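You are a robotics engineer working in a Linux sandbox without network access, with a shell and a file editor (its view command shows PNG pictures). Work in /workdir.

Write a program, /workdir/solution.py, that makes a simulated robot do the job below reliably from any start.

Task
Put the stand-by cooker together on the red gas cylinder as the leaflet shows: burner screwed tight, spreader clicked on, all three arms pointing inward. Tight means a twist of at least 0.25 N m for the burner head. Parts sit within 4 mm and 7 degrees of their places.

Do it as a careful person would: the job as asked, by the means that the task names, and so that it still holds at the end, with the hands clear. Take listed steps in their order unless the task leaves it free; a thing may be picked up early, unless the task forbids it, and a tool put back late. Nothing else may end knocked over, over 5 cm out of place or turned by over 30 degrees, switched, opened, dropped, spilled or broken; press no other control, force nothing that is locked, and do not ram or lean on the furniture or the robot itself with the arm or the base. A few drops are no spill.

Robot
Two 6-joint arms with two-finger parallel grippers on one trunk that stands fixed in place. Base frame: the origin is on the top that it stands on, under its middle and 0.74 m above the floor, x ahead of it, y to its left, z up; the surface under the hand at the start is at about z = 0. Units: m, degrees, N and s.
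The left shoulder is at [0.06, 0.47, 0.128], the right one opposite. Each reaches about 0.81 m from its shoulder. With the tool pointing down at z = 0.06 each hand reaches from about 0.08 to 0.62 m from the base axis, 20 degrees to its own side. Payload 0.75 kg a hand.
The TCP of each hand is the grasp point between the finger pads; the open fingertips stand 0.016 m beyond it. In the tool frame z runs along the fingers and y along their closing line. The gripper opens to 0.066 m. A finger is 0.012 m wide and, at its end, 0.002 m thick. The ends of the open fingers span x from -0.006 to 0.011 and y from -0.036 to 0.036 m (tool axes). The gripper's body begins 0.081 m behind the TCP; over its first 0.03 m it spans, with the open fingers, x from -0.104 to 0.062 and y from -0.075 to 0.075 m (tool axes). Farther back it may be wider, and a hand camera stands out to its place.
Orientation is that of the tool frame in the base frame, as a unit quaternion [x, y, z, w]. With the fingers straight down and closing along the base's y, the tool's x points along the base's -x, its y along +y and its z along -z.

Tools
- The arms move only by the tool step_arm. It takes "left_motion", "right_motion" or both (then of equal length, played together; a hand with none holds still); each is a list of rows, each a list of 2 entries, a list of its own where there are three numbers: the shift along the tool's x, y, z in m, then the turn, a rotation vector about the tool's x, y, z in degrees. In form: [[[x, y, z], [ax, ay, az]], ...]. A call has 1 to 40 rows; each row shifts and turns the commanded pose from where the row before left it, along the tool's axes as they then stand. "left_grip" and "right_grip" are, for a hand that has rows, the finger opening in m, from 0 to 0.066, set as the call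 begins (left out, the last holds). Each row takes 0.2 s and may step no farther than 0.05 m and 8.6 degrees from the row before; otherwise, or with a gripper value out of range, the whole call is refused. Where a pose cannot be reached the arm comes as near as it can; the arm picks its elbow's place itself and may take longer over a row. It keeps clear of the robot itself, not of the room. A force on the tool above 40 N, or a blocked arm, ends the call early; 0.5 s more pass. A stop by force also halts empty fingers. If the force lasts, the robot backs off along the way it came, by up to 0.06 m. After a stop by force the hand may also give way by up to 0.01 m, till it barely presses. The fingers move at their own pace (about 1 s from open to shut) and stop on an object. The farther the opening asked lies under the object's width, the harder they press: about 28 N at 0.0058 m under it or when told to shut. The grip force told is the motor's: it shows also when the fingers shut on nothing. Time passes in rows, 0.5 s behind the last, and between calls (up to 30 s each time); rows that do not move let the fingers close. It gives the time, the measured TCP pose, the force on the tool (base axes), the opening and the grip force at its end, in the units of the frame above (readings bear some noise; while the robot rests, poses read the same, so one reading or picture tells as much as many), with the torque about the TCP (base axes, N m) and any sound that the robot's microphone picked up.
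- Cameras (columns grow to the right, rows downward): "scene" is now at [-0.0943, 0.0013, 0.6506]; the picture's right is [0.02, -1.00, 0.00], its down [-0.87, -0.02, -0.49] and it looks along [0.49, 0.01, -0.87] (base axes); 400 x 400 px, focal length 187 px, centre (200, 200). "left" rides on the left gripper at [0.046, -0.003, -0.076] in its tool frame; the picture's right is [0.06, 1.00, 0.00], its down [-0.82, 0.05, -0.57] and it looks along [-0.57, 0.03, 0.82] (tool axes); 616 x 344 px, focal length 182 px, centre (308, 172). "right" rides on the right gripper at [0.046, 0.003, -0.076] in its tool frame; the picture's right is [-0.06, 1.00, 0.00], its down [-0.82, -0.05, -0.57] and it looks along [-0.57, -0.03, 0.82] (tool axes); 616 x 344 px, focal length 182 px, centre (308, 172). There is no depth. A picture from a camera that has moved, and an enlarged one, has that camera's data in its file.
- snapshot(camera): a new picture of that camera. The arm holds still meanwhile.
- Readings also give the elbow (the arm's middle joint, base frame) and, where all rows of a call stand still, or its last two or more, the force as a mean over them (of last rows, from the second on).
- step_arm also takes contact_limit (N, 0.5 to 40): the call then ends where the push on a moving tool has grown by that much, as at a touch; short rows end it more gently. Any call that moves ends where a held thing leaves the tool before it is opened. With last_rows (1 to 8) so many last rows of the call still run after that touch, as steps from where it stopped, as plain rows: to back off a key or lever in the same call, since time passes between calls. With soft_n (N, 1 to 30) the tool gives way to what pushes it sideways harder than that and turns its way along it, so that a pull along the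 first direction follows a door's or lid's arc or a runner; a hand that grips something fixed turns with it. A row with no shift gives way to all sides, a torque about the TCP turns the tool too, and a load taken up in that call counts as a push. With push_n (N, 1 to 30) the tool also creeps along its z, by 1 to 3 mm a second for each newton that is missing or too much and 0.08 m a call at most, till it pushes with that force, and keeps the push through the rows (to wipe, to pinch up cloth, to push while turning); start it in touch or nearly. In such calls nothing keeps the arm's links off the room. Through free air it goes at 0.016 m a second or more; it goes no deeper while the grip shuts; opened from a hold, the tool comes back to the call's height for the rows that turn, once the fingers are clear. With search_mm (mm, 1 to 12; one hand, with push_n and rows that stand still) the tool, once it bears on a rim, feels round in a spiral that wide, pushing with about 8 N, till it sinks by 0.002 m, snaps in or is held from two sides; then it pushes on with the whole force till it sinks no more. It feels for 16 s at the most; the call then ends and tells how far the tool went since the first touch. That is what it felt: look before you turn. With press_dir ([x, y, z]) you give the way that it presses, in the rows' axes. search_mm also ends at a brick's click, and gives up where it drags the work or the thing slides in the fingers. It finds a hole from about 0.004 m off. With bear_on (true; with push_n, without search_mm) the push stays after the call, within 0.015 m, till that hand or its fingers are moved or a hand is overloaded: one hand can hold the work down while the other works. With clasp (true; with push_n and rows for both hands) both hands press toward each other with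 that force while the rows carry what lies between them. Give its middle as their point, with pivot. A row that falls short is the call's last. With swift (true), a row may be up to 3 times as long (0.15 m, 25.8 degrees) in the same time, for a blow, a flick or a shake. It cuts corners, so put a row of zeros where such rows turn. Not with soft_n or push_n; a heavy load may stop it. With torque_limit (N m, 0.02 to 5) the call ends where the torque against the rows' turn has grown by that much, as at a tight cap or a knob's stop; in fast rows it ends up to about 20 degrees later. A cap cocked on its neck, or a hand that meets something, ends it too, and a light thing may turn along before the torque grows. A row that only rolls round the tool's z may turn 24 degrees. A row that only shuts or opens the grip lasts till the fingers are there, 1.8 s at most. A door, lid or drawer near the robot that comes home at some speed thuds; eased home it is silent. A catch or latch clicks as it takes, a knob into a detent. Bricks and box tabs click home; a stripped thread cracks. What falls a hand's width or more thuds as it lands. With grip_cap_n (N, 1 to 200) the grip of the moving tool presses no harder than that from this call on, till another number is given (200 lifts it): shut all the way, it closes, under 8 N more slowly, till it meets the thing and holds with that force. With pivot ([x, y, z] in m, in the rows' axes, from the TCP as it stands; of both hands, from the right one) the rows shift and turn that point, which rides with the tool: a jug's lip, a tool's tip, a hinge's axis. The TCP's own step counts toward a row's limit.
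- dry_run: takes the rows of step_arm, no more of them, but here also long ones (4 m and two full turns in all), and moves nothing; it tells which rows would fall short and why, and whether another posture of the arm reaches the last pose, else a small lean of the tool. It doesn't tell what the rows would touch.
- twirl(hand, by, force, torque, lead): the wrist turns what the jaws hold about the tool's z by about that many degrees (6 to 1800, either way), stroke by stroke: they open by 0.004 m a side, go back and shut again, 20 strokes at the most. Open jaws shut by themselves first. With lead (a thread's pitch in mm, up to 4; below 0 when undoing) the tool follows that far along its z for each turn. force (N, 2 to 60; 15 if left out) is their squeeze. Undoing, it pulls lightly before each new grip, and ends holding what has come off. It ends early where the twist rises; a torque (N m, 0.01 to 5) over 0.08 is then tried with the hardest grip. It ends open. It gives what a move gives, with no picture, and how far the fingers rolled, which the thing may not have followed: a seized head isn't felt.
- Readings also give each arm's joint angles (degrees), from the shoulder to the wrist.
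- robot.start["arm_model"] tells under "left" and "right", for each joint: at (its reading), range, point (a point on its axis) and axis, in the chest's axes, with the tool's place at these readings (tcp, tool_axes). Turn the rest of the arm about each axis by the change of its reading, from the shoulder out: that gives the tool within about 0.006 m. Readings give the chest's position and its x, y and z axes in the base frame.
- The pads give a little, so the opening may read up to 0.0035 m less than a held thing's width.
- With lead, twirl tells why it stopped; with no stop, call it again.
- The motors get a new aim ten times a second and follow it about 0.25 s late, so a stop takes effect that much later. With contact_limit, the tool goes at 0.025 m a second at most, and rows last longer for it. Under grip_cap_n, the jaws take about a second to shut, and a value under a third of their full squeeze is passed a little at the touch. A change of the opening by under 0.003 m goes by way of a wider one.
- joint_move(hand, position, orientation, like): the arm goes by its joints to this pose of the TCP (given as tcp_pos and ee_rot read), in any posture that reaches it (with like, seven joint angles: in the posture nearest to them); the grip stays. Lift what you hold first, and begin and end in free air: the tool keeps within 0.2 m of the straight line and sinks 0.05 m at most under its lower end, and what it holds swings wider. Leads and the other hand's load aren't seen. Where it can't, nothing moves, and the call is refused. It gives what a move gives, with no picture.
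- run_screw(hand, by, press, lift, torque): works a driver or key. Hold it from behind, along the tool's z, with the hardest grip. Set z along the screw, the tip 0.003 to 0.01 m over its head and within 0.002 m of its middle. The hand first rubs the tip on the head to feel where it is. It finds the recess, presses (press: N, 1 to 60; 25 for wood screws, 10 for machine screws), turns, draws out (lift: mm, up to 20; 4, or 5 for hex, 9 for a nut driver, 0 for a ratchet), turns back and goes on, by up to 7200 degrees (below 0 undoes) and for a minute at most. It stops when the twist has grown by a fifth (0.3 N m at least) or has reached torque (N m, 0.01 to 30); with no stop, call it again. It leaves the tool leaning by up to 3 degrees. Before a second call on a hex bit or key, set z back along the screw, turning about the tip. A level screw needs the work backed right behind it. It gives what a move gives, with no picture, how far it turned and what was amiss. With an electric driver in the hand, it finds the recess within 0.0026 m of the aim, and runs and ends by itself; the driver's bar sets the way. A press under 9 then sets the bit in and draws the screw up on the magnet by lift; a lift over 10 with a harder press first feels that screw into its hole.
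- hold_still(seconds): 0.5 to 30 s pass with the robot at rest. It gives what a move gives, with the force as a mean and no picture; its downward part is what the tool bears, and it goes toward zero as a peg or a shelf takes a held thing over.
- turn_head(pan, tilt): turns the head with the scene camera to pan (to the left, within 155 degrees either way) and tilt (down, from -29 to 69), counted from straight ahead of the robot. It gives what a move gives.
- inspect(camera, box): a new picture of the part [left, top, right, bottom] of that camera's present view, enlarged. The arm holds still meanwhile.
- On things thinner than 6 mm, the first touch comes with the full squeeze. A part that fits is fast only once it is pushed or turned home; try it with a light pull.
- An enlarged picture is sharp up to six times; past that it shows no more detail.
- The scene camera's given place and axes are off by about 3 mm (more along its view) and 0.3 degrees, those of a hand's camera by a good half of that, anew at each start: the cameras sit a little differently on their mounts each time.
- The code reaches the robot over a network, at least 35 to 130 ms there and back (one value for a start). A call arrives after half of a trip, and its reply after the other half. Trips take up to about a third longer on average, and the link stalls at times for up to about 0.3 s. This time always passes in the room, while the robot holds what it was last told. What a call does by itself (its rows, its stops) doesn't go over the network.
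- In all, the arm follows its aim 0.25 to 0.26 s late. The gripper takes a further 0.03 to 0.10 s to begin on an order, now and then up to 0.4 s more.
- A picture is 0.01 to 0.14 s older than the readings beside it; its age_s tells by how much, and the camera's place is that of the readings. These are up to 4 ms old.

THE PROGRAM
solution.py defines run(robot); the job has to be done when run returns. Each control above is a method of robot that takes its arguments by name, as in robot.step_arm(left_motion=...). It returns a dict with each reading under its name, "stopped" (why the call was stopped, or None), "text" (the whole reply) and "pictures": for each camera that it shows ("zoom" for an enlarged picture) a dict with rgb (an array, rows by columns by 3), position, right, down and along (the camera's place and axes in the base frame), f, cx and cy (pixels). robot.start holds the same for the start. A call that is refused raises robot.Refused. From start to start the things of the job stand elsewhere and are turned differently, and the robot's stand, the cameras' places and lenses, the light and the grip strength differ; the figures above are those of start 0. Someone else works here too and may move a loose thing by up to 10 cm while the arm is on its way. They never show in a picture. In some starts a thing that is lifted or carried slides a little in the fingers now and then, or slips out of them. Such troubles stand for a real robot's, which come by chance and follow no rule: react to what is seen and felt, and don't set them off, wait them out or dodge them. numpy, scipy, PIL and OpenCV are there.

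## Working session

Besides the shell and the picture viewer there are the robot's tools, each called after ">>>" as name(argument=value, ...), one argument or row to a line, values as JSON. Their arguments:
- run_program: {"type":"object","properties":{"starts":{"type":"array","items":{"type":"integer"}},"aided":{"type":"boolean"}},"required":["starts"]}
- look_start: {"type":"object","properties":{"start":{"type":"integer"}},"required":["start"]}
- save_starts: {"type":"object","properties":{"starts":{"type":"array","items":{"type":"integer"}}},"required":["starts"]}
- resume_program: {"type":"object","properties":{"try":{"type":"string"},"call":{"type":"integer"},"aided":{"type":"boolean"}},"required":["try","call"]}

Start 0 reads:
t: 0.0
left_tcp_pos: [0.334, 0.1139, 0.2728]
left_ee_rot: [0.002, 1.0, 0.007, -0.004]
left_ft_force: [0.8, 0.3, -1.3]
left_moment: [0.01, -0.04, 0.0]
left_width: 0.0659
left_gripper_force: 0.1
left_joint angles: [52.4, 21.7, 0.0, 51.3, 0.0, 108.0, 52.1]
left_elbow: [0.1597, 0.3391, 0.3848]
right_tcp_pos: [0.316, -0.1575, 0.2732]
right_ee_rot: [-0.003, 1.0, -0.005, -0.004]
right_ft_force: [0.8, 0.2, -0.2]
right_moment: [0.0, 0.01, 0.04]
right_width: 0.0662
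right_gripper_force: 0.0
right_joint angles: [50.7, 10.4, 0.0, 68.0, 0.1, 102.4, 50.3]
right_elbow: [0.1341, -0.381, 0.4101]
chest position: [0.0, -0.0001, 0.128]
chest axes: [[1.0, 0.0004, 0.0], [-0.0004, 1.0, 0.0], [0.0, 0.0, 1.0]]
head pan, tilt: [1.2, 60.8]
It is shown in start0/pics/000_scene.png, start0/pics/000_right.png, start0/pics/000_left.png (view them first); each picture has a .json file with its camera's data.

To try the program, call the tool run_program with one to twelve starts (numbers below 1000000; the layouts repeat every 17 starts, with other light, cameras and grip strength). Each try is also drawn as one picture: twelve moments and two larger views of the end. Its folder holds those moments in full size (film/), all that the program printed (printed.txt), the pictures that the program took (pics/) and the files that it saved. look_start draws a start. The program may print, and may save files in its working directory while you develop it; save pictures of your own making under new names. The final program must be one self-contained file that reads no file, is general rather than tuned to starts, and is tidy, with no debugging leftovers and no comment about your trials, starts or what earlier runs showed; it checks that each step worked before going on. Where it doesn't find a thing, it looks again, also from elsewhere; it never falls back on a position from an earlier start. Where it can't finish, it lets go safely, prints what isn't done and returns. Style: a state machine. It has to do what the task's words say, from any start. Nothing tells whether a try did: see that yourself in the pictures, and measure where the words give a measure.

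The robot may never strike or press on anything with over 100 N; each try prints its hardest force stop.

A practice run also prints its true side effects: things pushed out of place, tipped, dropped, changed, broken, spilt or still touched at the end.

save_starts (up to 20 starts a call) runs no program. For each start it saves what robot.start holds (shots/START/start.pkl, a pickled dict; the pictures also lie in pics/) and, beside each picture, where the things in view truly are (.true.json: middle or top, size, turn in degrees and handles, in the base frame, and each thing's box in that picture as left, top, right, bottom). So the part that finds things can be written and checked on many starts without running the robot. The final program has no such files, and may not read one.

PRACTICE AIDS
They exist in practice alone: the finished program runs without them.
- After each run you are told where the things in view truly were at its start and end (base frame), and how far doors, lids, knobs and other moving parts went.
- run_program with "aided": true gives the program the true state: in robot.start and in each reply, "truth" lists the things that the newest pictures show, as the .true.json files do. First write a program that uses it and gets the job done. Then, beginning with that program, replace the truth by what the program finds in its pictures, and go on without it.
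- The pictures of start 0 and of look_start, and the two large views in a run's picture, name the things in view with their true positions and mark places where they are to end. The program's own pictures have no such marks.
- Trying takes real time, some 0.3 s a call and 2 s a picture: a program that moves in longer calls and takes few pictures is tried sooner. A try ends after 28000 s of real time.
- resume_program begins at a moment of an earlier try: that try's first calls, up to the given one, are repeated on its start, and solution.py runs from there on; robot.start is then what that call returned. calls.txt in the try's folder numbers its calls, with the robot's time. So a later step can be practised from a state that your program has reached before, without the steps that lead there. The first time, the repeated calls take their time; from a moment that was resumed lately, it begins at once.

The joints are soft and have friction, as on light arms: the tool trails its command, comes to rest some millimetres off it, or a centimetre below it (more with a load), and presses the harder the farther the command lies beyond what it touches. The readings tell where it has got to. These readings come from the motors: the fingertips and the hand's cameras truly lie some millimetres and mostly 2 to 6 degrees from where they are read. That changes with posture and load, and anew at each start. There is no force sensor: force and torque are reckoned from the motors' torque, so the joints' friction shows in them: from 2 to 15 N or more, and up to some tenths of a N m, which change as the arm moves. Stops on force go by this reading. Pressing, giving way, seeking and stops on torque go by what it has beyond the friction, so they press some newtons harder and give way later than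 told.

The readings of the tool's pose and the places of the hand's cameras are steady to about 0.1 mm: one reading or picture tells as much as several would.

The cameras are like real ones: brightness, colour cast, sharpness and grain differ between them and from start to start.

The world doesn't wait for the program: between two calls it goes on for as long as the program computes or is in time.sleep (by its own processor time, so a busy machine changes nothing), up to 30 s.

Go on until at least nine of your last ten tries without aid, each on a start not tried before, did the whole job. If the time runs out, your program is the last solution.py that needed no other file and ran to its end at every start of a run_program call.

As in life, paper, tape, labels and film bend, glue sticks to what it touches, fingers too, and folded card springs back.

```bash
cd /workdir; ls -laR . | head -50; cat start0/pics/*.json; nproc; python3 -V
```

```text
.:
total 16
drwxr-xr-x  4 agent agent 4096 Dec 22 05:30 .
drwxr-xr-x 22 root  root  4096 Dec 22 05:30 ..
drwxr-xr-x  2 agent agent 4096 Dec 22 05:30 pics
drwxr-xr-x  3 agent agent 4096 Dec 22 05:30 start0

./pics:
total 8
drwxr-xr-x 2 agent agent 4096 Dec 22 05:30 .
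drwxr-xr-x 4 agent agent 4096 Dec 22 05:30 ..

./start0:
total 12
drwxr-xr-x 3 agent agent 4096 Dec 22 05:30 .
drwxr-xr-x 4 agent agent 4096 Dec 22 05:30 ..
drwxr-xr-x 2 agent agent 4096 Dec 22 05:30 pics

./start0/pics:
total 836
drwxr-xr-x 2 agent agent   4096 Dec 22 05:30 .
drwxr-xr-x 3 agent agent   4096 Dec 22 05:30 ..
-rw-r--r-- 1 agent agent    198 Jan  1  1970 000_left.json
-rw-r--r-- 1 agent agent 289407 Jan  1  1970 000_left.png
-rw-r--r-- 1 agent agent    199 Jan  1  1970 000_right.json
-rw-r--r-- 1 agent agent 308455 Jan  1  1970 000_right.png
-rw-r--r-- 1 agent agent    197 Jan  1  1970 000_scene.json
-rw-r--r-- 1 agent agent 232414 Jan  1  1970 000_scene.png
{"position": [0.2883, 0.1107, 0.3497], "right": [-0.0577, 0.9983, 0.0144], "down": [0.8222, 0.0393, 0.5679], "along": [0.5663, 0.0446, -0.8229], "f": 181.8, "cx": 308.0, "cy": 172.0, "age_s": 0.034}{"position": [0.2704, -0.1544, 0.3502], "right": [0.052, 0.9986, -0.0101], "down": [0.8219, -0.037, 0.5684], "along": [0.5672, -0.0379, -0.8227], "f": 181.8, "cx": 308.0, "cy": 172.0, "age_s": 0.035}{"position": [-0.0943, 0.0013, 0.6506], "right": [0.0213, -0.9998, 0.0], "down": [-0.8731, -0.0186, -0.4871], "along": [0.487, 0.0104, -0.8733], "f": 187.0, "cx": 200.0, "cy": 200.0, "age_s": 0.05}2
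Python 3.13.15
```

View /workdir/start0/pics/000_scene.png

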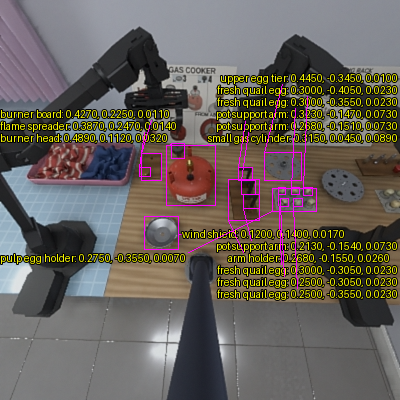

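View /workdir/start0/pics/000_right.png

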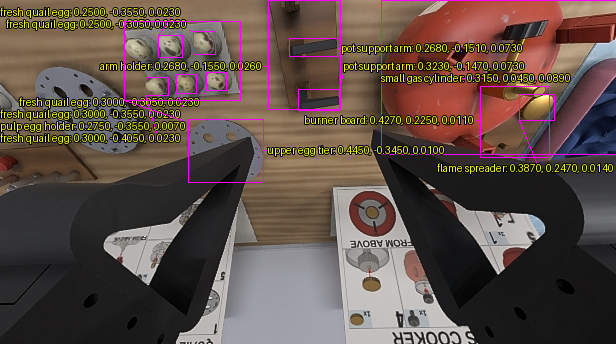

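View /workdir/start0/pics/000_left.png

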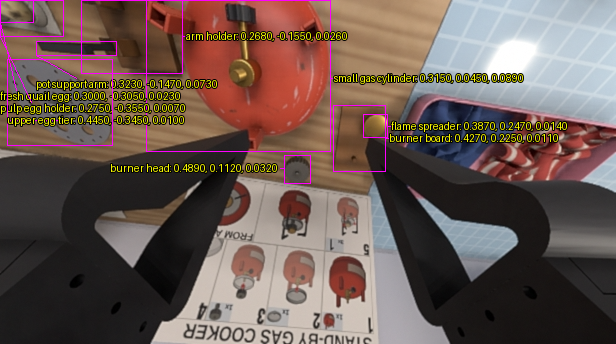

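>>> save_starts(
  starts=[0,1,2,3,4,5,6,7,8,9,10,11,12,13,14,15,16],
)

```text
shots/0: start.pkl, pics/000_scene.true.json, pics/000_right.true.json, pics/000_left.true.json
shots/1: start.pkl, pics/000_scene.true.json, pics/000_right.true.json, pics/000_left.true.json
shots/2: start.pkl, pics/000_scene.true.json, pics/000_right.true.json, pics/000_left.true.json
shots/3: start.pkl, pics/000_scene.true.json, pics/000_right.true.json, pics/000_left.true.json
shots/4: start.pkl, pics/000_scene.true.json, pics/000_right.true.json, pics/000_left.true.json
shots/5: start.pkl, pics/000_scene.true.json, pics/000_right.true.json, pics/000_left.true.json
shots/6: start.pkl, pics/000_scene.true.json, pics/000_right.true.json, pics/000_left.true.json
shots/7: start.pkl, pics/000_scene.true.json, pics/000_right.true.json, pics/000_left.true.json
shots/8: start.pkl, pics/000_scene.true.json, pics/000_right.true.json, pics/000_left.true.json
shots/9: start.pkl, pics/000_scene.true.json, pics/000_right.true.json, pics/000_left.true.json
shots/10: start.pkl, pics/000_scene.true.json, pics/000_right.true.json, pics/000_left.true.json
shots/11: start.pkl, pics/000_scene.true.json, pics/000_right.true.json, pics/000_left.true.json
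shots/12: start.pkl, pics/000_scene.true.json, pics/000_right.true.json, pics/000_left.true.json
shots/13: start.pkl, pics/000_scene.true.json, pics/000_right.true.json, pics/000_left.true.json
shots/14: start.pkl, pics/000_scene.true.json, pics/000_right.true.json, pics/000_left.true.json
shots/15: start.pkl, pics/000_scene.true.json, pics/000_right.true.json, pics/000_left.true.json
shots/16: start.pkl, pics/000_scene.true.json, pics/000_right.true.json, pics/000_left.true.json
```

>>> look_start(
  start=1,
)

```text
t: 0.0
left_tcp_pos: [0.3129, 0.2773, 0.2755]
left_ee_rot: [0.001, 1.0, 0.003, -0.005]
left_ft_force: [-0.5, -0.8, -0.5]
left_moment: [0.01, 0.0, -0.02]
left_width: 0.0659
left_gripper_force: 0.0
left_joint angles: [37.3, -6.8, 0.0, 88.7, 0.1, 98.8, 37.1]
left_elbow: [0.0783, 0.4574, 0.4322]
right_tcp_pos: [0.2876, -0.0322, 0.2733]
right_ee_rot: [-0.002, 1.0, -0.007, -0.004]
right_ft_force: [-0.1, -0.2, 0.9]
right_moment: [-0.01, 0.01, -0.02]
right_width: 0.0661
right_gripper_force: 0.1
right_joint angles: [62.5, 40.5, 0.0, 18.2, 0.1, 122.2, 62.3]
right_elbow: [0.1695, -0.2567, 0.3188]
chest position: [-0.0002, 0.0002, 0.1281]
chest axes: [[1.0, 0.0, 0.0], [0.0, 1.0, 0.0], [0.0, 0.0, 1.0]]
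head pan, tilt: [17.0, 52.3]
pictures: runs/002_start1/pics/000_scene.png, runs/002_start1/pics/000_right.png, runs/002_start1/pics/000_left.png
```

```bash
cd /workdir; ls shots/0/pics; cat shots/0/pics/000_scene.true.json; echo; python3 -c "
import pickle
s=pickle.load(open('shots/0/start.pkl','rb'))
for k,v in s.items():
    if k=='pictures':
        for c,p in v.items(): print(c,{a:(b.shape if a=='rgb' else b) for a,b in p.items()})
    else: print(k,repr(v))
"
```

```text
000_left.json
000_left.png
000_left.true.json
000_right.json
000_right.png
000_right.true.json
000_scene.json
000_scene.png
000_scene.true.json
{"time_s": 0.0, "things": [{"name": "small gas cylinder", "centre": [0.315, 0.045, 0.089], "size": [0.177, 0.177, 0.178], "yaw": -86.0, "tilt": 0, "foot_top_z": [0.0, 0.178], "box": [166, 145, 215, 205]}, {"name": "wind shield", "centre": [0.12, 0.14, 0.017], "size": [0.112, 0.112, 0.033], "yaw": 137.0, "tilt": 0, "foot_top_z": [0.0, 0.033], "box": [144, 216, 178, 249]}, {"name": "pot support arm", "centre": [0.213, -0.154, 0.073], "size": [0.047, 0.008, 0.115], "yaw": -86.0, "tilt": 1, "foot_top_z": [0.015, 0.131], "box": [243, 194, 259, 208]}, {"name": "pot support arm", "centre": [0.268, -0.151, 0.073], "size": [0.047, 0.008, 0.115], "yaw": -86.0, "tilt": 1, "foot_top_z": [0.015, 0.131], "box": [241, 180, 255, 194]}, {"name": "pot support arm", "centre": [0.323, -0.147, 0.073], "size": [0.047, 0.008, 0.115], "yaw": -86.0, "tilt": 1, "foot_top_z": [0.015, 0.131], "box": [238, 167, 252, 180]}, {"name": "burner head", "centre": [0.489, 0.112, 0.032], "size": [0.052, 0.051, 0.063], "yaw": -152.0, "tilt": 0, "foot_top_z": [0.0, 0.063], "box": [171, 143, 184, 158]}, {"name": "flame spreader", "centre": [0.387, 0.247, 0.014], "size": [0.044, 0.043, 0.012], "yaw":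 72.0, "tilt": 0, "foot_top_z": [0.008, 0.02], "box": [139, 167, 150, 176]}, {"name": "arm holder", "centre": [0.268, -0.155, 0.026], "size": [0.09, 0.17, 0.052], "yaw": -86.0, "tilt": 0, "foot_top_z": [0.0, 0.052], "box": [228, 179, 259, 220]}, {"name": "fresh quail egg", "centre": [0.3, -0.305, 0.023], "size": [0.034, 0.027, 0.027], "yaw": 139.0, "tilt": 90, "foot_top_z": [0.006, 0.04], "box": [278, 187, 285, 194]}, {"name": "fresh quail egg", "centre": [0.25, -0.305, 0.023], "size": [0.034, 0.027, 0.027], "yaw": 127.0, "tilt": 90, "foot_top_z": [0.006, 0.04], "box": [280, 198, 288, 206]}, {"name": "burner board", "centre": [0.427, 0.225, 0.011], "size": [0.08, 0.14, 0.022], "yaw": -84.0, "tilt": 0, "foot_top_z": [0.0, 0.022], "box": [141, 153, 161, 180]}, {"name": "fresh quail egg", "centre": [0.3, -0.355, 0.023], "size": [0.034, 0.027, 0.027], "yaw": -177.0, "tilt": 90, "foot_top_z": [0.006, 0.04], "box": [291, 187, 299, 194]}, {"name": "fresh quail egg", "centre": [0.25, -0.355, 0.023], "size": [0.034, 0.027, 0.027], "yaw": 49.0, "tilt": 90, "foot_top_z": [0.006, 0.04], "box": [293, 198, 302, 206]}, {"name": "pulp egg holder", "centre": [0.275, -0.355, 0.007], "size": [0.15, 0.1, 0.014], "yaw": -90.0, "tilt": 0, "foot_top_z": [0.0, 0.014], "box": [272, 188, 316, 211]}, {"name": "fresh quail egg", "centre": [0.3, -0.405, 0.023], "size": [0.034, 0.027, 0.027], "yaw": -147.0, "tilt": 90, "foot_top_z": [0.006, 0.04], "box": [303, 187, 312, 195]}, {"name": "upper egg tier", "centre": [0.445, -0.345, 0.01], "size": [0.156, 0.154, 0.02], "yaw": -90.0, "tilt": 0, "foot_top_z": [0.0, 0.02], "box": [264, 152, 301, 180]}]}
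stopped None
text 't: 0.0\nleft_tcp_pos: [0.334, 0.1139, 0.2728]\nleft_ee_rot: [0.002, 1.0, 0.007, -0.004]\nleft_ft_force: [0.8, 0.3, -1.3]\nleft_moment: [0.01, -0.04, 0.0]\nleft_width: 0.0659\nleft_gripper_force: 0.1\nleft_joint angles: [52.4, 21.7, 0.0, 51.3, 0.0, 108.0, 52.1]\nleft_elbow: [0.1597, 0.3391, 0.3848]\nright_tcp_pos: [0.316, -0.1575, 0.2732]\nright_ee_rot: [-0.003, 1.0, -0.005, -0.004]\nright_ft_force: [0.8, 0.2, -0.2]\nright_moment: [0.0, 0.01, 0.04]\nright_width: 0.0662\nright_gripper_force: 0.0\nright_joint angles: [50.7, 10.4, 0.0, 68.0, 0.1, 102.4, 50.3]\nright_elbow: [0.1341, -0.381, 0.4101]\nchest position: [0.0, -0.0001, 0.128]\nchest axes: [[1.0, 0.0004, 0.0], [-0.0004, 1.0, 0.0], [0.0, 0.0, 1.0]]\nhead pan, tilt: [1.2, 60.8]'
t 0.0
left_tcp_pos [0.334, 0.1139, 0.2728]
left_ee_rot [0.002, 1.0, 0.007, -0.004]
left_ft_force [0.8, 0.3, -1.3]
left_moment [0.01, -0.04, 0.0]
left_width 0.0659
left_gripper_force 0.1
left_joint angles [52.4, 21.7, 0.0, 51.3, 0.0, 108.0, 52.1]
left_elbow [0.1597, 0.3391, 0.3848]
right_tcp_pos [0.316, -0.1575, 0.2732]
right_ee_rot [-0.003, 1.0, -0.005, -0.004]
right_ft_force [0.8, 0.2, -0.2]
right_moment [0.0, 0.01, 0.04]
right_width 0.0662
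right_gripper_force 0.0
right_joint angles [50.7, 10.4, 0.0, 68.0, 0.1, 102.4, 50.3]
right_elbow [0.1341, -0.381, 0.4101]
chest position [0.0, -0.0001, 0.128]
chest axes [[1.0, 0.0004, 0.0], [-0.0004, 1.0, 0.0], [0.0, 0.0, 1.0]]
head pan, tilt [1.2, 60.8]
scene {'position': array([-0.0943,  0.0013,  0.6506]), 'right': array([ 0.0213, -0.9998,  0.    ]), 'down': array([-0.8731, -0.0186, -0.4871]), 'along': array([ 0.487 ,  0.0104, -0.8733]), 'f': 187.0, 'cx': 200.0, 'cy': 200.0, 'age_s': 0.05, 'rgb': (400, 400, 3)}
right {'position': array([ 0.2704, -0.1544,  0.3502]), 'right': array([ 0.052 ,  0.9986, -0.0101]), 'down': array([ 0.8219, -0.037 ,  0.5684]), 'along': array([ 0.5672, -0.0379, -0.8227]), 'f': 181.8, 'cx': 308.0, 'cy': 172.0, 'age_s': 0.035, 'rgb': (344, 616, 3)}
left {'position': array([0.2883, 0.1107, 0.3497]), 'right': array([-0.0577,  0.9983,  0.0144]), 'down': array([0.8222, 0.0393, 0.5679]), 'along': array([ 0.5663,  0.0446, -0.8229]), 'f': 181.8, 'cx': 308.0, 'cy': 172.0, 'age_s': 0.034, 'rgb': (344, 616, 3)}
arm_model {'left': {'at': [52.43, 21.67, 0.0, 51.35, -0.01, 107.96, 52.11], 'range': [[-175.0, 175.0], [-104.0, 70.0], [0.0, 0.0], [2.0, 178.0], [-175.0, 175.0], [-105.0, 126.0], [-175.0, 175.0]], 'point': [[0.06, 0.47, -0.048], [0.06, 0.47, 0.0], [0.06, 0.47, 0.0], [0.1613, 0.3383, 0.2568], [0.2779, 0.1867, 0.3152], [0.3362, 0.1109, 0.3444], [0.3352, 0.1123, 0.2397]], 'axis': [[0.0, 0.0, -1.0], [0.7926, 0.6097, 0.0], [0.0, 0.0, 0.0], [0.7926, 0.6097, 0.0], [-0.5831, 0.7581, -0.292], [0.7926, 0.6098, 0.0002], [0.0103, -0.0136, 0.9999]], 'slides': [False, False, False, False, False, False, False], 'tcp': [0.3343, 0.1136, 0.1447], 'tool_axes': [[-0.9999, 0.0046, 0.0095], [0.0047, 0.9999, 0.0136], [-0.0095, 0.0136, -0.9999]]}, 'right': {'at': [50.66,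 10.38, 0.0, 67.96, 0.06, 102.44, 50.32], 'range': [[-175.0, 175.0], [-104.0, 70.0], [0.0, 0.0], [2.0, 178.0], [-175.0, 175.0], [-105.0, 126.0], [-175.0, 175.0]], 'point': [[0.06, -0.47, -0.048], [0.06, -0.47, 0.0], [0.06, -0.47, 0.0], [0.1314, -0.3829, 0.2844], [0.2556, -0.2314, 0.3248], [0.3177, -0.1557, 0.345], [0.3167, -0.1567, 0.2402]], 'axis': [[0.0, 0.0, 1.0], [-0.7734, 0.634, 0.0], [0.0, 0.0, 0.0], [-0.7734, 0.634, 0.0], [0.6209, 0.7574, 0.202], [-0.7735, 0.6338, 0.001], [-0.0095, -0.0101, -0.9999]], 'slides': [False, False, False, False, False, False, False], 'tcp': [0.3159, -0.1577, 0.1452], 'tool_axes': [[-0.9999, -0.0053, 0.0088], [-0.0054, 0.9999, -0.01], [-0.0087, -0.0101, -0.9999]]}}
```

```bash
cd /workdir; python3 -c "
from PIL import Image
ims=[Image.open(f'shots/{i}/pics/000_scene.png').crop((0,0,400,330)) for i in range(17)]
for k in range(3):
    W=Image.new('RGB',(1800,990))
    for i,im in enumerate(ims[k*6:k*6+6]):
        W.paste(im.resize((600,495),Image.LANCZOS),((i%3)*600,(i//3)*495))
    W.save(f'/tmp/m{k}.png')
"; pip list 2>/dev/null
```

```text
(no output)
```

View /tmp/m0.png

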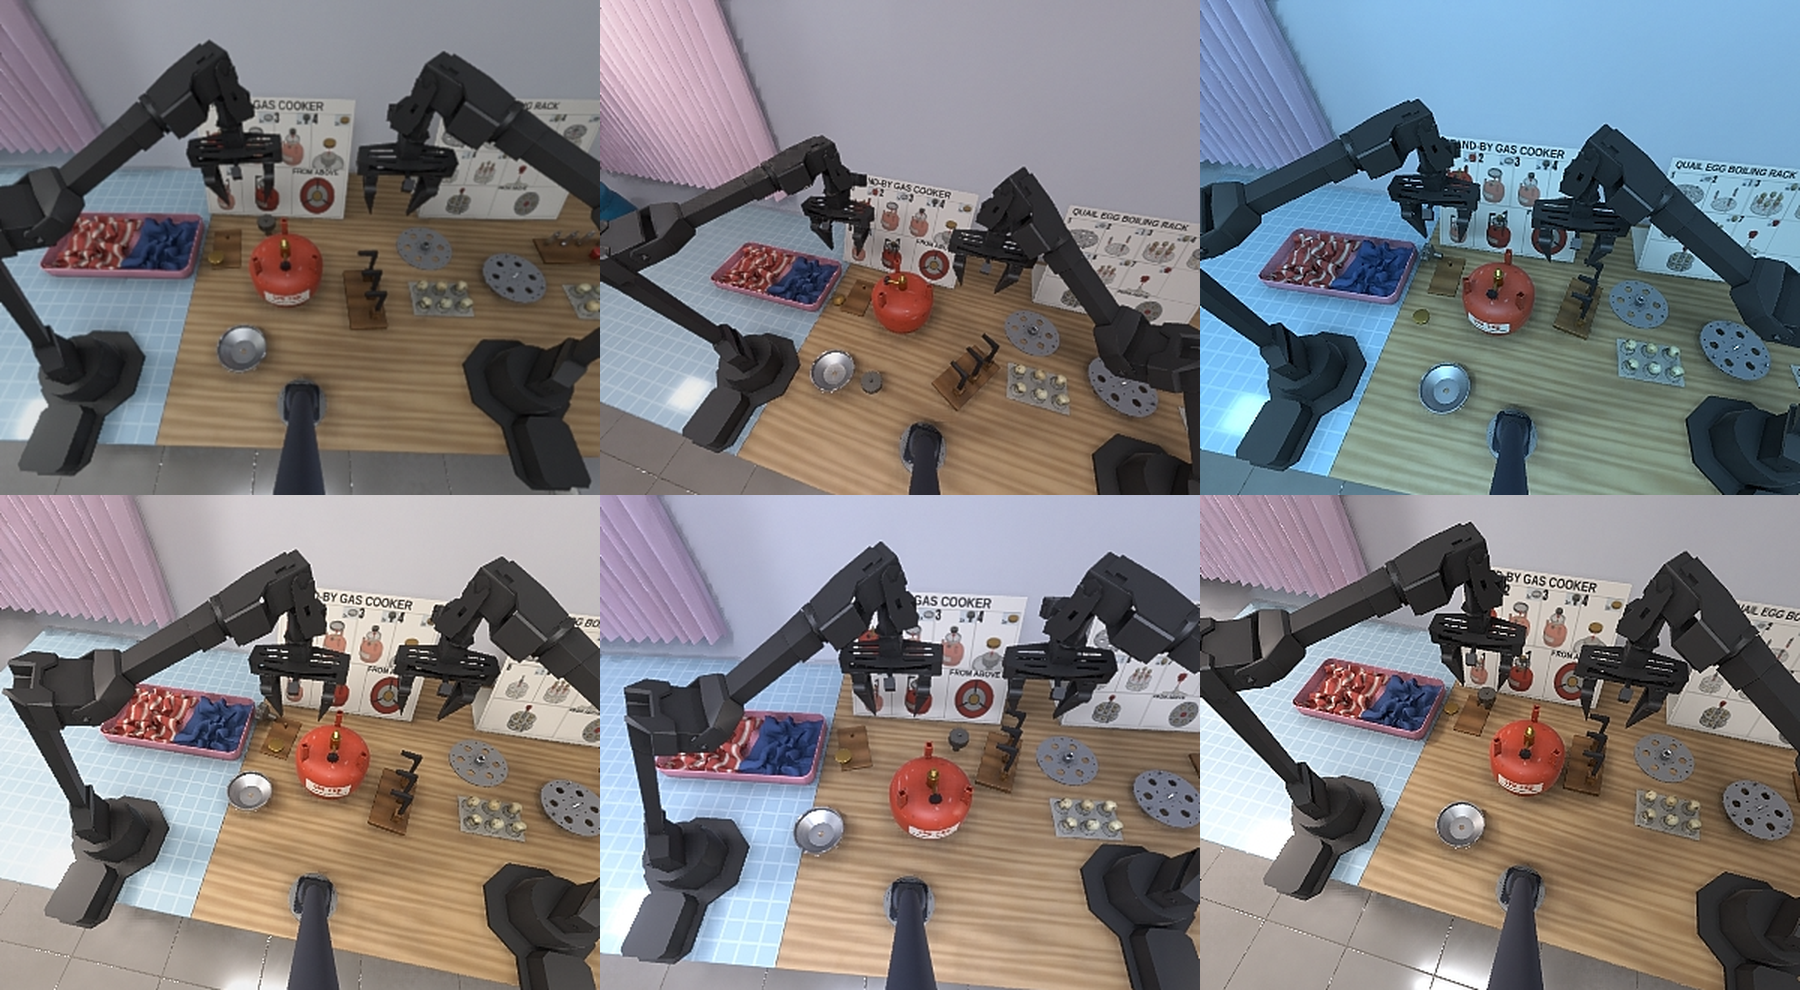

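View /tmp/m1.png

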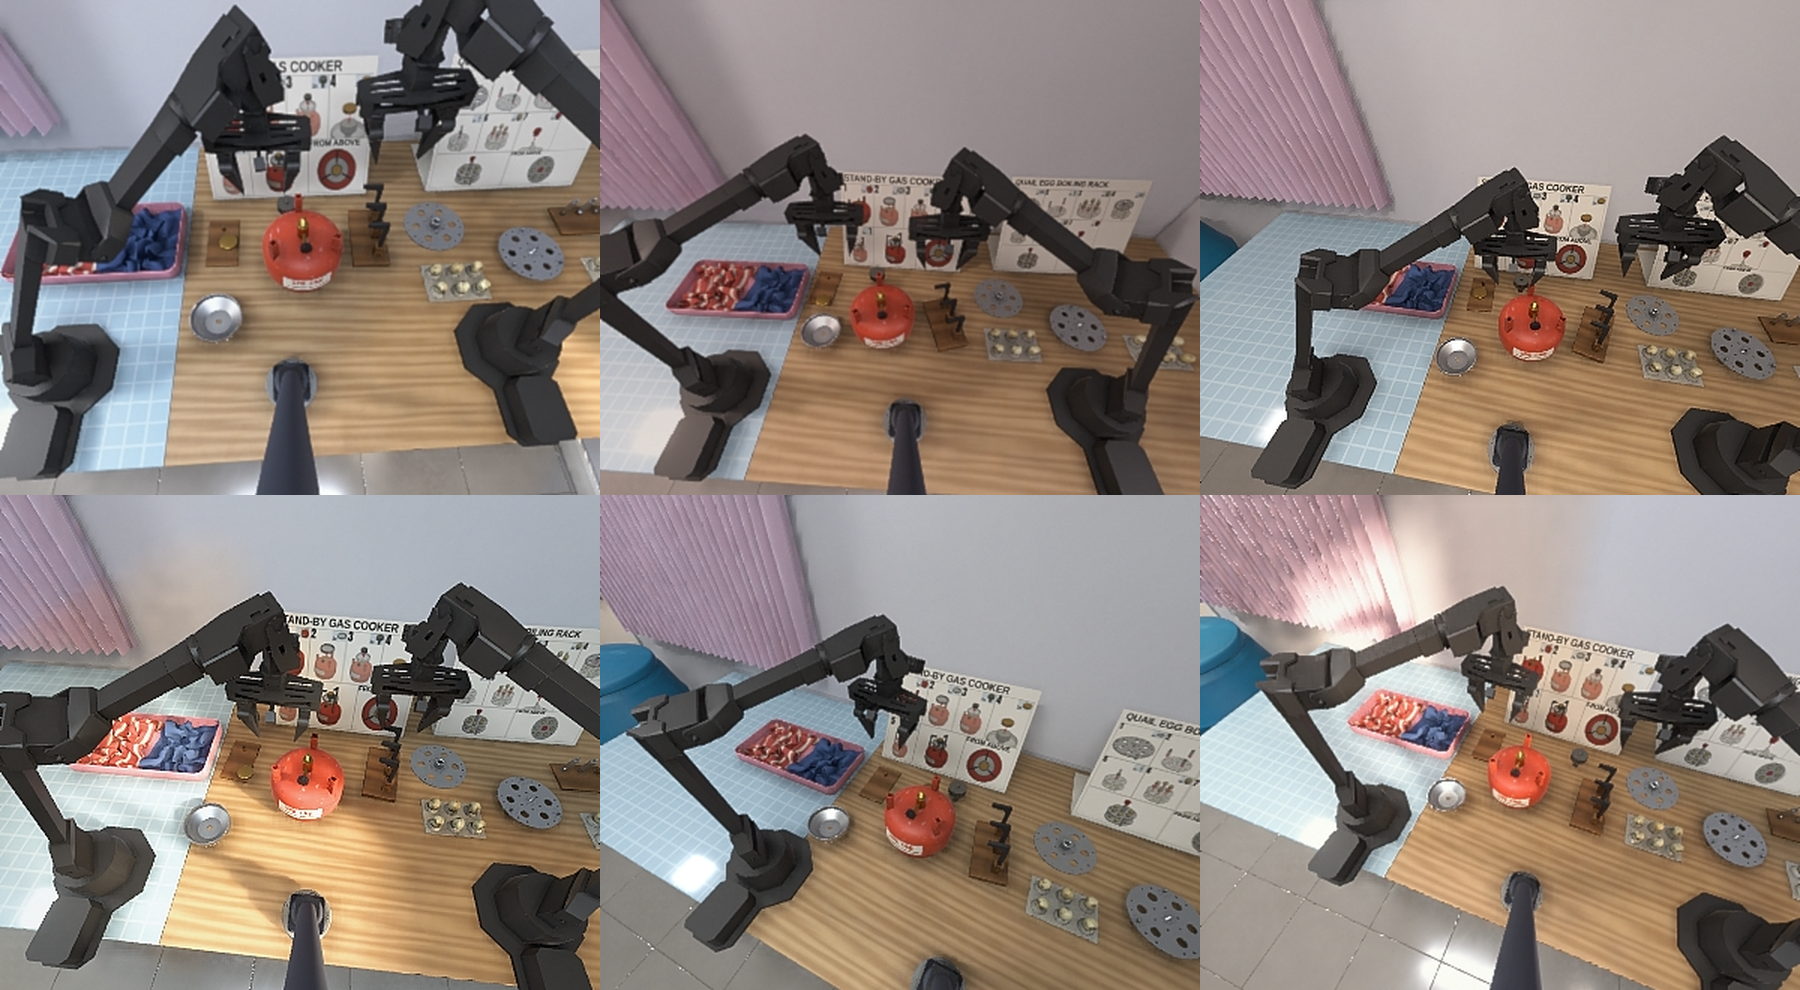

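View /tmp/m2.png

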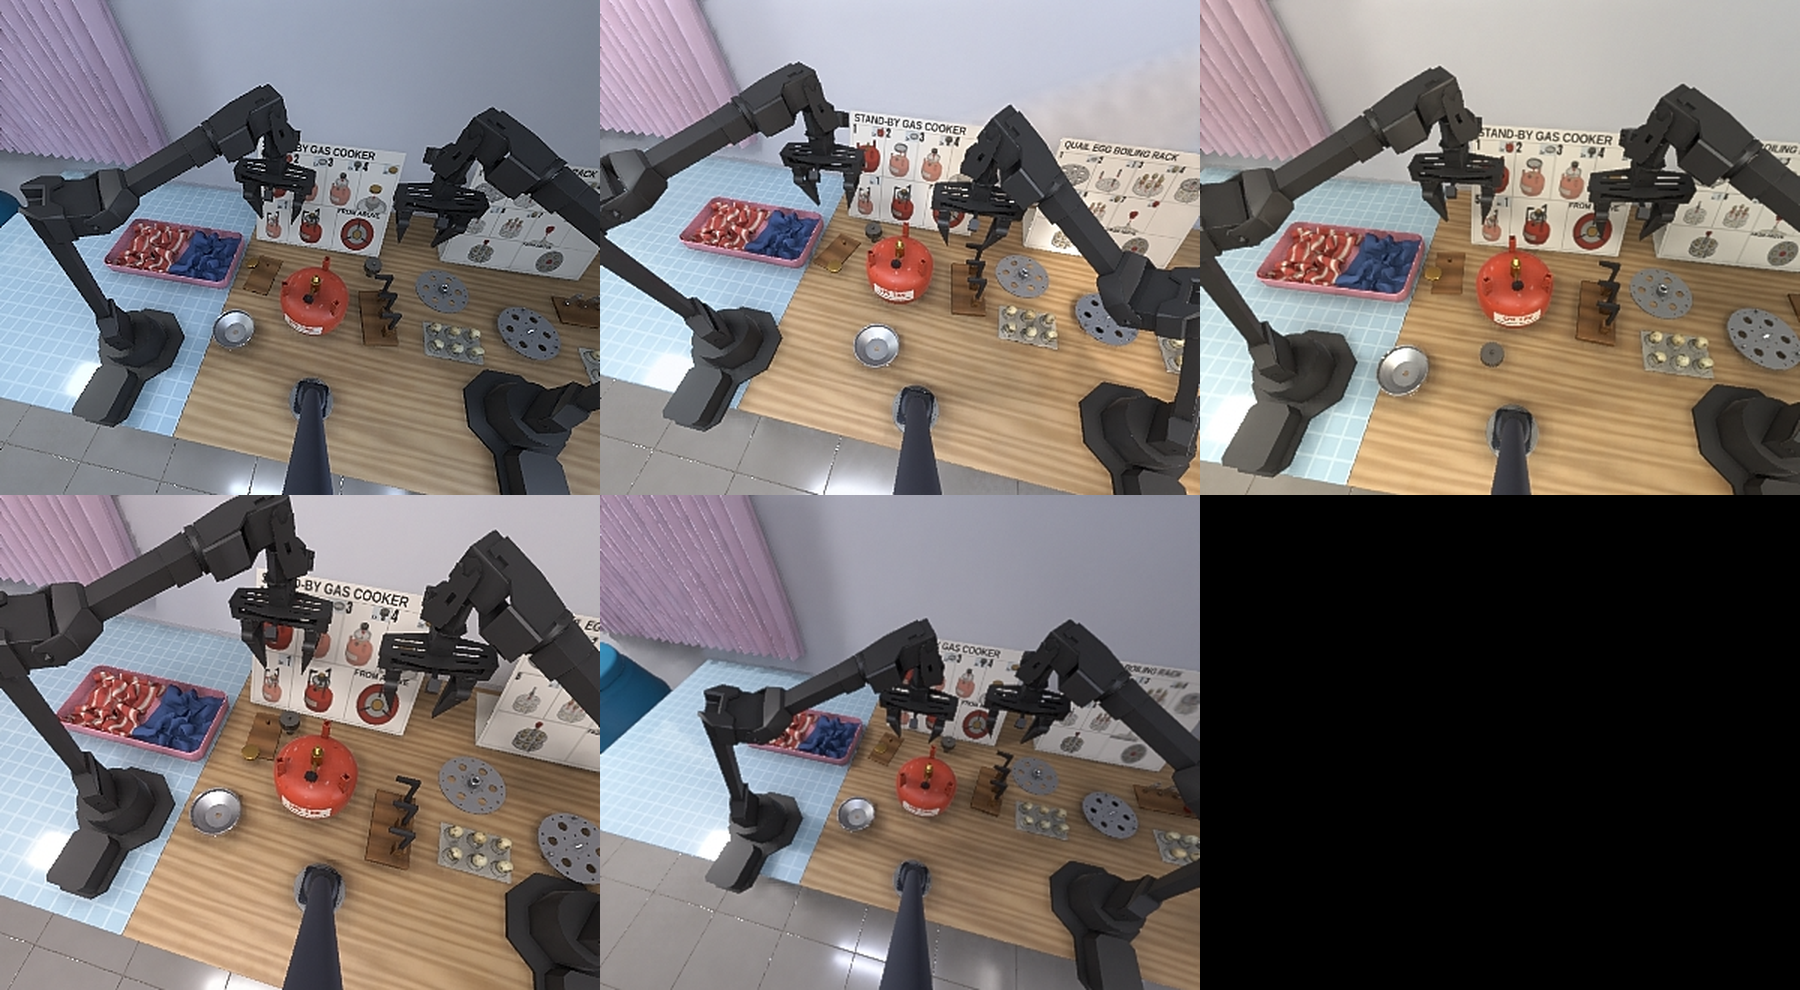

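```bash
cd /workdir; python3 -c "
import json,pickle
for i in range(17):
    T={}
    for c in ['scene','left','right']:
        for t in json.load(open(f'shots/{i}/pics/000_{c}.true.json'))['things']:
            T[(t['name'],tuple(t['centre']))]=t
    s=pickle.load(open(f'shots/{i}/start.pkl','rb'))
    print('==',i,s['left_tcp_pos'],s['right_tcp_pos'],s['head pan, tilt'],s['pictures']['scene']['position'],s['pictures']['scene']['f'],s['pictures']['left']['f'], s['chest position'])
    for k in sorted(T):
        t=T[k]
        if 'egg' in t['name']: continue
        print('   ',t['name'],t['centre'],t['size'],t['yaw'],t['foot_top_z'])
"; python3 -c "
import numpy,scipy,cv2,PIL;print(numpy.__version__,scipy.__version__,cv2.__version__,PIL.__version__)
import importlib
for m in ['matplotlib','torch','sklearn','numba','mujoco','skimage']:
    try: importlib.import_module(m);print(m,'ok')
    except Exception as e: print(m,'no')
"; which gcc g++ cc; free -g
```

```text
== 0 [0.334, 0.1139, 0.2728] [0.316, -0.1575, 0.2732] [1.2, 60.8] [-0.0943  0.0013  0.6506] 187.0 181.8 [0.0, -0.0001, 0.128]
    arm holder [0.268, -0.155, 0.026] [0.09, 0.17, 0.052] -86.0 [0.0, 0.052]
    burner board [0.427, 0.225, 0.011] [0.08, 0.14, 0.022] -84.0 [0.0, 0.022]
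    burner head [0.489, 0.112, 0.032] [0.052, 0.051, 0.063] -152.0 [0.0, 0.063]
    flame spreader [0.387, 0.247, 0.014] [0.044, 0.043, 0.012] 72.0 [0.008, 0.02]
    pot support arm [0.213, -0.154, 0.073] [0.047, 0.008, 0.115] -86.0 [0.015, 0.131]
    pot support arm [0.268, -0.151, 0.073] [0.047, 0.008, 0.115] -86.0 [0.015, 0.131]
    pot support arm [0.323, -0.147, 0.073] [0.047, 0.008, 0.115] -86.0 [0.015, 0.131]
    small gas cylinder [0.315, 0.045, 0.089] [0.177, 0.177, 0.178] -86.0 [0.0, 0.178]
    wind shield [0.12, 0.14, 0.017] [0.112, 0.112, 0.033] 137.0 [0.0, 0.033]
== 1 [0.3129, 0.2773, 0.2755] [0.2876, -0.0322, 0.2733] [17.0, 52.3] [-0.0884  0.0219  0.661 ] 167.1 181.8 [-0.0002, 0.0002, 0.1281]
    arm holder [0.2, -0.074, 0.026] [0.09, 0.17, 0.052] -124.0 [0.0, 0.052]
    burner board [0.371, 0.301, 0.011] [0.08, 0.14, 0.022] -91.0 [0.0, 0.022]
    burner head [0.1, 0.154, 0.032] [0.052, 0.051, 0.063] 76.0 [0.0, 0.063]
    flame spreader [0.334, 0.359, 0.01] [0.044, 0.043, 0.012] -150.0 [-0.002, 0.023]
2.3.5 1.16.1 4.12.0 12.3.0
matplotlib no
torch no
sklearn no
numba no
mujoco ok
skimage no
               total        used        free      shared  buff/cache   available
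Mem:               3           0           3           0           0           3
Swap:              0           0           0Traceback (most recent call last):
  File "<string>", line 13, in <module>
    print('   ',t['name'],t['centre'],t['size'],t['yaw'],t['foot_top_z'])
                                      ~^^^^^^^^
KeyError: 'size'
which: no gcc in (/usr/local/sbin:/usr/local/bin:/usr/sbin:/usr/bin:/sbin:/bin)
which: no g++ in (/usr/local/sbin:/usr/local/bin:/usr/sbin:/usr/bin:/sbin:/bin)
which: no cc in (/usr/local/sbin:/usr/local/bin:/usr/sbin:/usr/bin:/sbin:/bin)
```

```bash
cd /workdir; python3 -c "
import json,pickle
for i in range(17):
    T={}
    for c in ['scene','left','right']:
        for t in json.load(open(f'shots/{i}/pics/000_{c}.true.json'))['things']:
            if 'size' in t: T[(t['name'],tuple(t['centre']))]=t
            elif i==1: print(t)
    s=pickle.load(open(f'shots/{i}/start.pkl','rb'))
    print('==',i,s['left_tcp_pos'],s['right_tcp_pos'],s['head pan, tilt'],s['pictures']['scene']['position'],s['pictures']['scene']['f'],s['pictures']['left']['f'])
    o=''
    for k in sorted(T):
        t=T[k]
        if 'egg' in t['name'] : continue
        o+=' | %s %s %s'%(t['name'].split()[-1],t['centre'],t['yaw'])
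    print(o)
"
```

```text
== 0 [0.334, 0.1139, 0.2728] [0.316, -0.1575, 0.2732] [1.2, 60.8] [-0.0943  0.0013  0.6506] 187.0 181.8
 | holder [0.268, -0.155, 0.026] -86.0 | board [0.427, 0.225, 0.011] -84.0 | head [0.489, 0.112, 0.032] -152.0 | spreader [0.387, 0.247, 0.014] 72.0 | arm [0.213, -0.154, 0.073] -86.0 | arm [0.268, -0.151, 0.073] -86.0 | arm [0.323, -0.147, 0.073] -86.0 | cylinder [0.315, 0.045, 0.089] -86.0 | shield [0.12, 0.14, 0.017] 137.0
{'name': 'napkin', 'centre': [0.371, 0.506, 0.017], 'corners': [[0.282, 0.603, 0.005], [0.278, 0.408, 0.005], [0.47, 0.409, 0.031], [0.471, 0.584, 0.026]], 'top_z': 0.049, 'own_corners': [[0.444, 0.596, 0.005], [0.282, 0.603, 0.005], [0.278, 0.408, 0.005], [0.47, 0.409, 0.031]], 'lies_open': 0.43, 'box': [111, 171, 159, 203]}
{'name': 'napkin', 'centre': [0.371, 0.506, 0.017], 'corners': [[0.282, 0.603, 0.005], [0.278, 0.408, 0.005], [0.47, 0.409, 0.031], [0.471, 0.584, 0.026]], 'top_z': 0.049, 'own_corners': [[0.444, 0.596, 0.005], [0.282, 0.603, 0.005], [0.278, 0.408, 0.005], [0.47, 0.409, 0.031]], 'lies_open': 0.43, 'box': [378, 62, 508, 163]}
{'name': 'napkin', 'centre': [0.371, 0.506, 0.017], 'corners': [[0.282, 0.603, 0.005], [0.278, 0.408, 0.005], [0.47, 0.409, 0.031], [0.471, 0.584, 0.026]], 'top_z': 0.049, 'own_corners': [[0.444, 0.596, 0.005], [0.282, 0.603, 0.005], [0.278, 0.408, 0.005], [0.47, 0.409, 0.031]], 'lies_open': 0.43, 'box': [538, 46, 616, 162]}
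== 1 [0.3129, 0.2773, 0.2755] [0.2876, -0.0322, 0.2733] [17.0, 52.3] [-0.0884  0.0219  0.661 ] 167.1 181.8
 | holder [0.2, -0.074, 0.026] -124.0 | board [0.371, 0.301, 0.011] -91.0 | head [0.1, 0.154, 0.032] 76.0 | spreader [0.334, 0.359, 0.01] -150.0 | arm [0.156, -0.04, 0.073] -124.0 | arm [0.202, -0.07, 0.073] -124.0 | arm [0.248, -0.101, 0.073] -124.0 | cylinder [0.351, 0.148, 0.089] 178.0 | leaflet [0.601, 0.213, 0.133] -93.0 | shield [0.106, 0.267, 0.017] -3.0
== 2 [0.2987, 0.1893, 0.2734] [0.2824, -0.0604, 0.2719] [9.7, 56.4] [-0.0904  0.0119  0.6558] 190.5 181.8
 | holder [0.35, -0.132, 0.026] -105.0 | board [0.397, 0.249, 0.011] -90.0 | head [0.456, 0.311, 0.024] -7.0 | spreader [0.248, 0.279, 0.006] 154.0 | arm [0.298, -0.114, 0.073] -105.0 | arm [0.351, -0.128, 0.073] -105.0 | arm [0.404, -0.142, 0.073] -105.0 | cylinder [0.306, 0.08, 0.089] -99.0 | leaflet [0.609, 0.096, 0.133] -91.0 | shield [0.072, 0.161, 0.017] -173.0
== 3 [0.277, 0.0793, 0.2736] [0.3241, -0.1398, 0.2742] [10.8, 61.3] [-0.096   0.0122  0.65  ] 189.3 181.8
 | holder [0.278, -0.164, 0.026] -101.0 | board [0.427, 0.161, 0.011] -98.0 | head [0.49, 0.219, 0.024] -25.0 | spreader [0.388, 0.166, 0.014] -98.0 | arm [0.224, -0.15, 0.073] -101.0 | arm [0.278, -0.16, 0.073] -101.0 | arm [0.332, -0.171, 0.073] -101.0 | cylinder [0.327, 0.007, 0.089] -90.0 | leaflet [0.655, 0.0, 0.133] -90.0 | shield [0.226, 0.198, 0.017] 177.0
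== 4 [0.2854, 0.0449, 0.2731] [0.2919, -0.1984, 0.275] [4.2, 61.5] [-0.0952  0.0047  0.6499] 199.6 181.8
 | holder [0.374, -0.216, 0.026] -106.0 | board [0.396, 0.172, 0.011] -75.0 | head [0.412, -0.105, 0.032] 8.0 | spreader [0.357, 0.192, 0.014] -94.0 | arm [0.323, -0.196, 0.073] -106.0 | arm [0.376, -0.212, 0.073] -106.0 | arm [0.429, -0.227, 0.073] -106.0 | cylinder [0.224, -0.033, 0.089] -82.0 | shield [0.142, 0.211, 0.017] 163.0
== 5 [0.31, 0.1695, 0.273] [0.2808, -0.0676, 0.2724] [15.6, 63.5] [-0.0998  0.0168  0.6476] 191.4 181.8
 | holder [0.362, -0.092, 0.026] -90.0 | board [0.452, 0.246, 0.011] -92.0 | head [0.485, 0.215, 0.04] 89.0 | spreader [0.456, 0.318, 0.006] -88.0 | arm [0.307, -0.088, 0.073] -90.0 | arm [0.362, -0.088, 0.073] -90.0 | arm [0.417, -0.088, 0.073] -90.0 | cylinder [0.304, 0.06, 0.089] -89.0 | shield [0.108, 0.168, 0.017] 161.0
== 6 [0.2868, 0.0308, 0.2723] [0.2988, -0.1877, 0.3157] [-3.6, 65.1] [-0.0996 -0.0037  0.6458] 203.2 181.8
 | holder [0.362, -0.212, 0.026] -93.0 | board [0.369, 0.157, 0.011] -91.0 | head [0.444, -0.009, 0.032] 33.0 | spreader [0.361, 0.142, 0.014] -13.0 | arm [0.307, -0.205, 0.073] -93.0 | arm [0.362, -0.208, 0.073] -93.0 | arm [0.417, -0.21, 0.073] -93.0 | cylinder [0.292, -0.039, 0.089] -86.0 | leaflet [0.609, -0.02, 0.133] -90.0 | shield [0.154, 0.159, 0.017] 157.0
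== 7 [0.3087, 0.1719, 0.2733] [0.2818, -0.0622, 0.2724] [3.2, 55.0] [-0.088   0.004   0.6576] 160.4 181.8
 | holder [0.284, -0.11, 0.026] -74.0 | board [0.403, 0.288, 0.011] -95.0 | head [0.437, 0.112, 0.032] 77.0 | spreader [0.343, 0.281, 0.014] 171.0 | arm [0.23, -0.12, 0.073] -74.0 | arm [0.283, -0.105, 0.073] -74.0 | arm [0.336, -0.091, 0.073] -74.0 | cylinder [0.266, 0.075, 0.089] -81.0 | leaflet [0.602, 0.03, 0.133] -92.0 | shield [0.229, 0.256, 0.017] -91.0
== 8 [0.2845, 0.0455, 0.2723] [0.2869, -0.2063, 0.3243] [8.8, 51.9] [-0.0857  0.0115  0.6617] 169.2 181.8
 | holder [0.342, -0.205, 0.026] -106.0 | board [0.441, 0.155, 0.011] -87.0 | head [0.48, 0.029, 0.032] 50.0 | spreader [0.435, 0.16, 0.014] -23.0 | arm [0.291, -0.186, 0.073] -106.0 | arm [0.343, -0.201, 0.073] -106.0 | arm [0.396, -0.217, 0.073] -106.0 | cylinder [0.299, -0.016, 0.089] -81.0 | shield [0.199, 0.175, 0.017] -67.0
== 9 [0.2749, 0.0866, 0.273] [0.3192, -0.1507, 0.2731] [5.5, 58.3] [-0.0919  0.0066  0.6535] 188.0 181.8
 | holder [0.397, -0.179, 0.026] -99.0 | board [0.404, 0.226, 0.011] -97.0 | head [0.542, 0.218, 0.032] -15.0 | spreader [0.355, 0.2, 0.014] 137.0 | arm [0.343, -0.166, 0.073] -99.0 | arm [0.398, -0.175, 0.073] -99.0 | arm [0.452, -0.183, 0.073] -99.0 | cylinder [0.304, 0.026, 0.089] -98.0 | shield [0.185, 0.26, 0.017] 3.0
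== 10 [0.323, 0.2659, 0.2956] [0.3005, -0.4697, 0.3252] [25.7, 49.7] [-0.0904  0.0335  0.6646] 188.5 181.8
 | holder [0.342, -0.02, 0.026] -81.0 | board [0.43, 0.352, 0.011] -90.0 | head [0.475, 0.12, 0.032] -13.0 | spreader [0.473, 0.206, 0.006] 104.0 | arm [0.287, -0.024, 0.073] -81.0 | arm [0.341, -0.015, 0.073] -81.0 | arm [0.395, -0.007, 0.073] -81.0 | cylinder [0.315, 0.174, 0.089] -98.0 | leaflet [0.649, 0.203, 0.133] -88.0 | shield [0.223, 0.402, 0.017] -100.0
== 11 [0.3085, 0.1718, 0.2738] [0.3213, -0.1454, 0.2735] [20.1, 60.0] [-0.0974  0.0229  0.6515] 161.0 181.8
 | holder [0.31, -0.124, 0.026] -92.0 | board [0.43, 0.252, 0.011] -90.0 | head [0.451, -0.05, 0.032] 121.0 | spreader [0.448, 0.128, 0.006] -14.0 | arm [0.255, -0.118, 0.073] -92.0 | arm [0.31, -0.119, 0.073] -92.0 | arm [0.365, -0.121, 0.073] -92.0 | cylinder [0.299, 0.106, 0.089] -89.0 | shield [0.187, 0.292, 0.017] -147.0
== 12 [0.3244, 0.1389, 0.2734] [0.3128, -0.1629, 0.2733] [10.8, 59.8] [-0.0943  0.0125  0.6518] 165.2 181.8
 | holder [0.262, -0.149, 0.026] -80.0 | board [0.348, 0.21, 0.011] -98.0 | head [0.413, -0.122, 0.032] 138.0 | spreader [0.381, 0.254, 0.012] 96.0 | arm [0.207, -0.154, 0.073] -80.0 | arm [0.261, -0.145, 0.073] -80.0 | arm [0.315, -0.136, 0.073] -80.0 | cylinder [0.248, 0.035, 0.089] -103.0 | leaflet [0.586, 0.062, 0.133] -90.0 | shield [0.141, 0.235, 0.017] 13.0
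== 13 [0.3336, 0.2517, 0.2743] [0.2864, -0.0364, 0.2725] [12.2, 59.4] [-0.0941  0.0142  0.6522] 177.9 181.8
 | holder [0.357, -0.087, 0.026] -83.0 | board [0.408, 0.323, 0.011] -109.0 | head [0.482, 0.224, 0.032] -95.0 | spreader [0.346, 0.309, 0.014] 13.0 | arm [0.302, -0.09, 0.073] -83.0 | arm [0.357, -0.083, 0.073] -83.0 | arm [0.411, -0.076, 0.073] -83.0 | cylinder [0.342, 0.11, 0.089] -90.0 | shield [0.127, 0.121, 0.017] -46.0
== 14 [0.3246, 0.1372, 0.2731] [0.3192, -0.1502, 0.2733] [7.9, 58.2] [-0.092   0.0094  0.6537] 198.5 181.8
 | holder [0.31, -0.177, 0.026] -94.0 | board [0.381, 0.219, 0.011] -82.0 | head [0.147, 0.062, 0.032] -46.0 | spreader [0.364, 0.256, 0.014] 102.0 | arm [0.255, -0.168, 0.073] -94.0 | arm [0.31, -0.173, 0.073] -94.0 | arm [0.365, -0.177, 0.073] -94.0 | cylinder [0.313, 0.033, 0.089] -78.0 | leaflet [0.593, -0.029, 0.133] -89.0 | shield [0.092, 0.25, 0.017] 168.0
== 15 [0.3165, 0.1568, 0.273] [0.2804, -0.0703, 0.2727] [15.7, 63.8] [-0.1002  0.0168  0.6473] 201.7 181.8
 | holder [0.177, -0.122, 0.026] -89.0 | board [0.344, 0.231, 0.011] -87.0 | head [0.375, 0.171, 0.032] 52.0 | spreader [0.277, 0.246, 0.014] 105.0 | arm [0.122, -0.119, 0.073] -89.0 | arm [0.177, -0.118, 0.073] -89.0 | arm [0.232, -0.117, 0.073] -89.0 | cylinder [0.227, 0.068, 0.089] -91.0 | leaflet [0.537, 0.095, 0.133] -90.0 | shield [0.102, 0.261, 0.017] -86.0
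== 16 [0.2791, 0.0728, 0.2736] [0.321, -0.1447, 0.2742] [13.6, 61.3] [-0.0967  0.0154  0.6501] 149.0 181.8
 | holder [0.342, -0.191, 0.026] -98.0 | board [0.436, 0.191, 0.011] -103.0 | head [0.478, -0.029, 0.032] 42.0 | spreader [0.423, 0.207, 0.014] -121.0 | arm [0.288, -0.179, 0.073] -98.0 | arm [0.343, -0.187, 0.073] -98.0 | arm [0.397, -0.195, 0.073] -98.0 | cylinder [0.271, 0.018, 0.089] -90.0 | shield [0.148, 0.206, 0.017] 168.0
```

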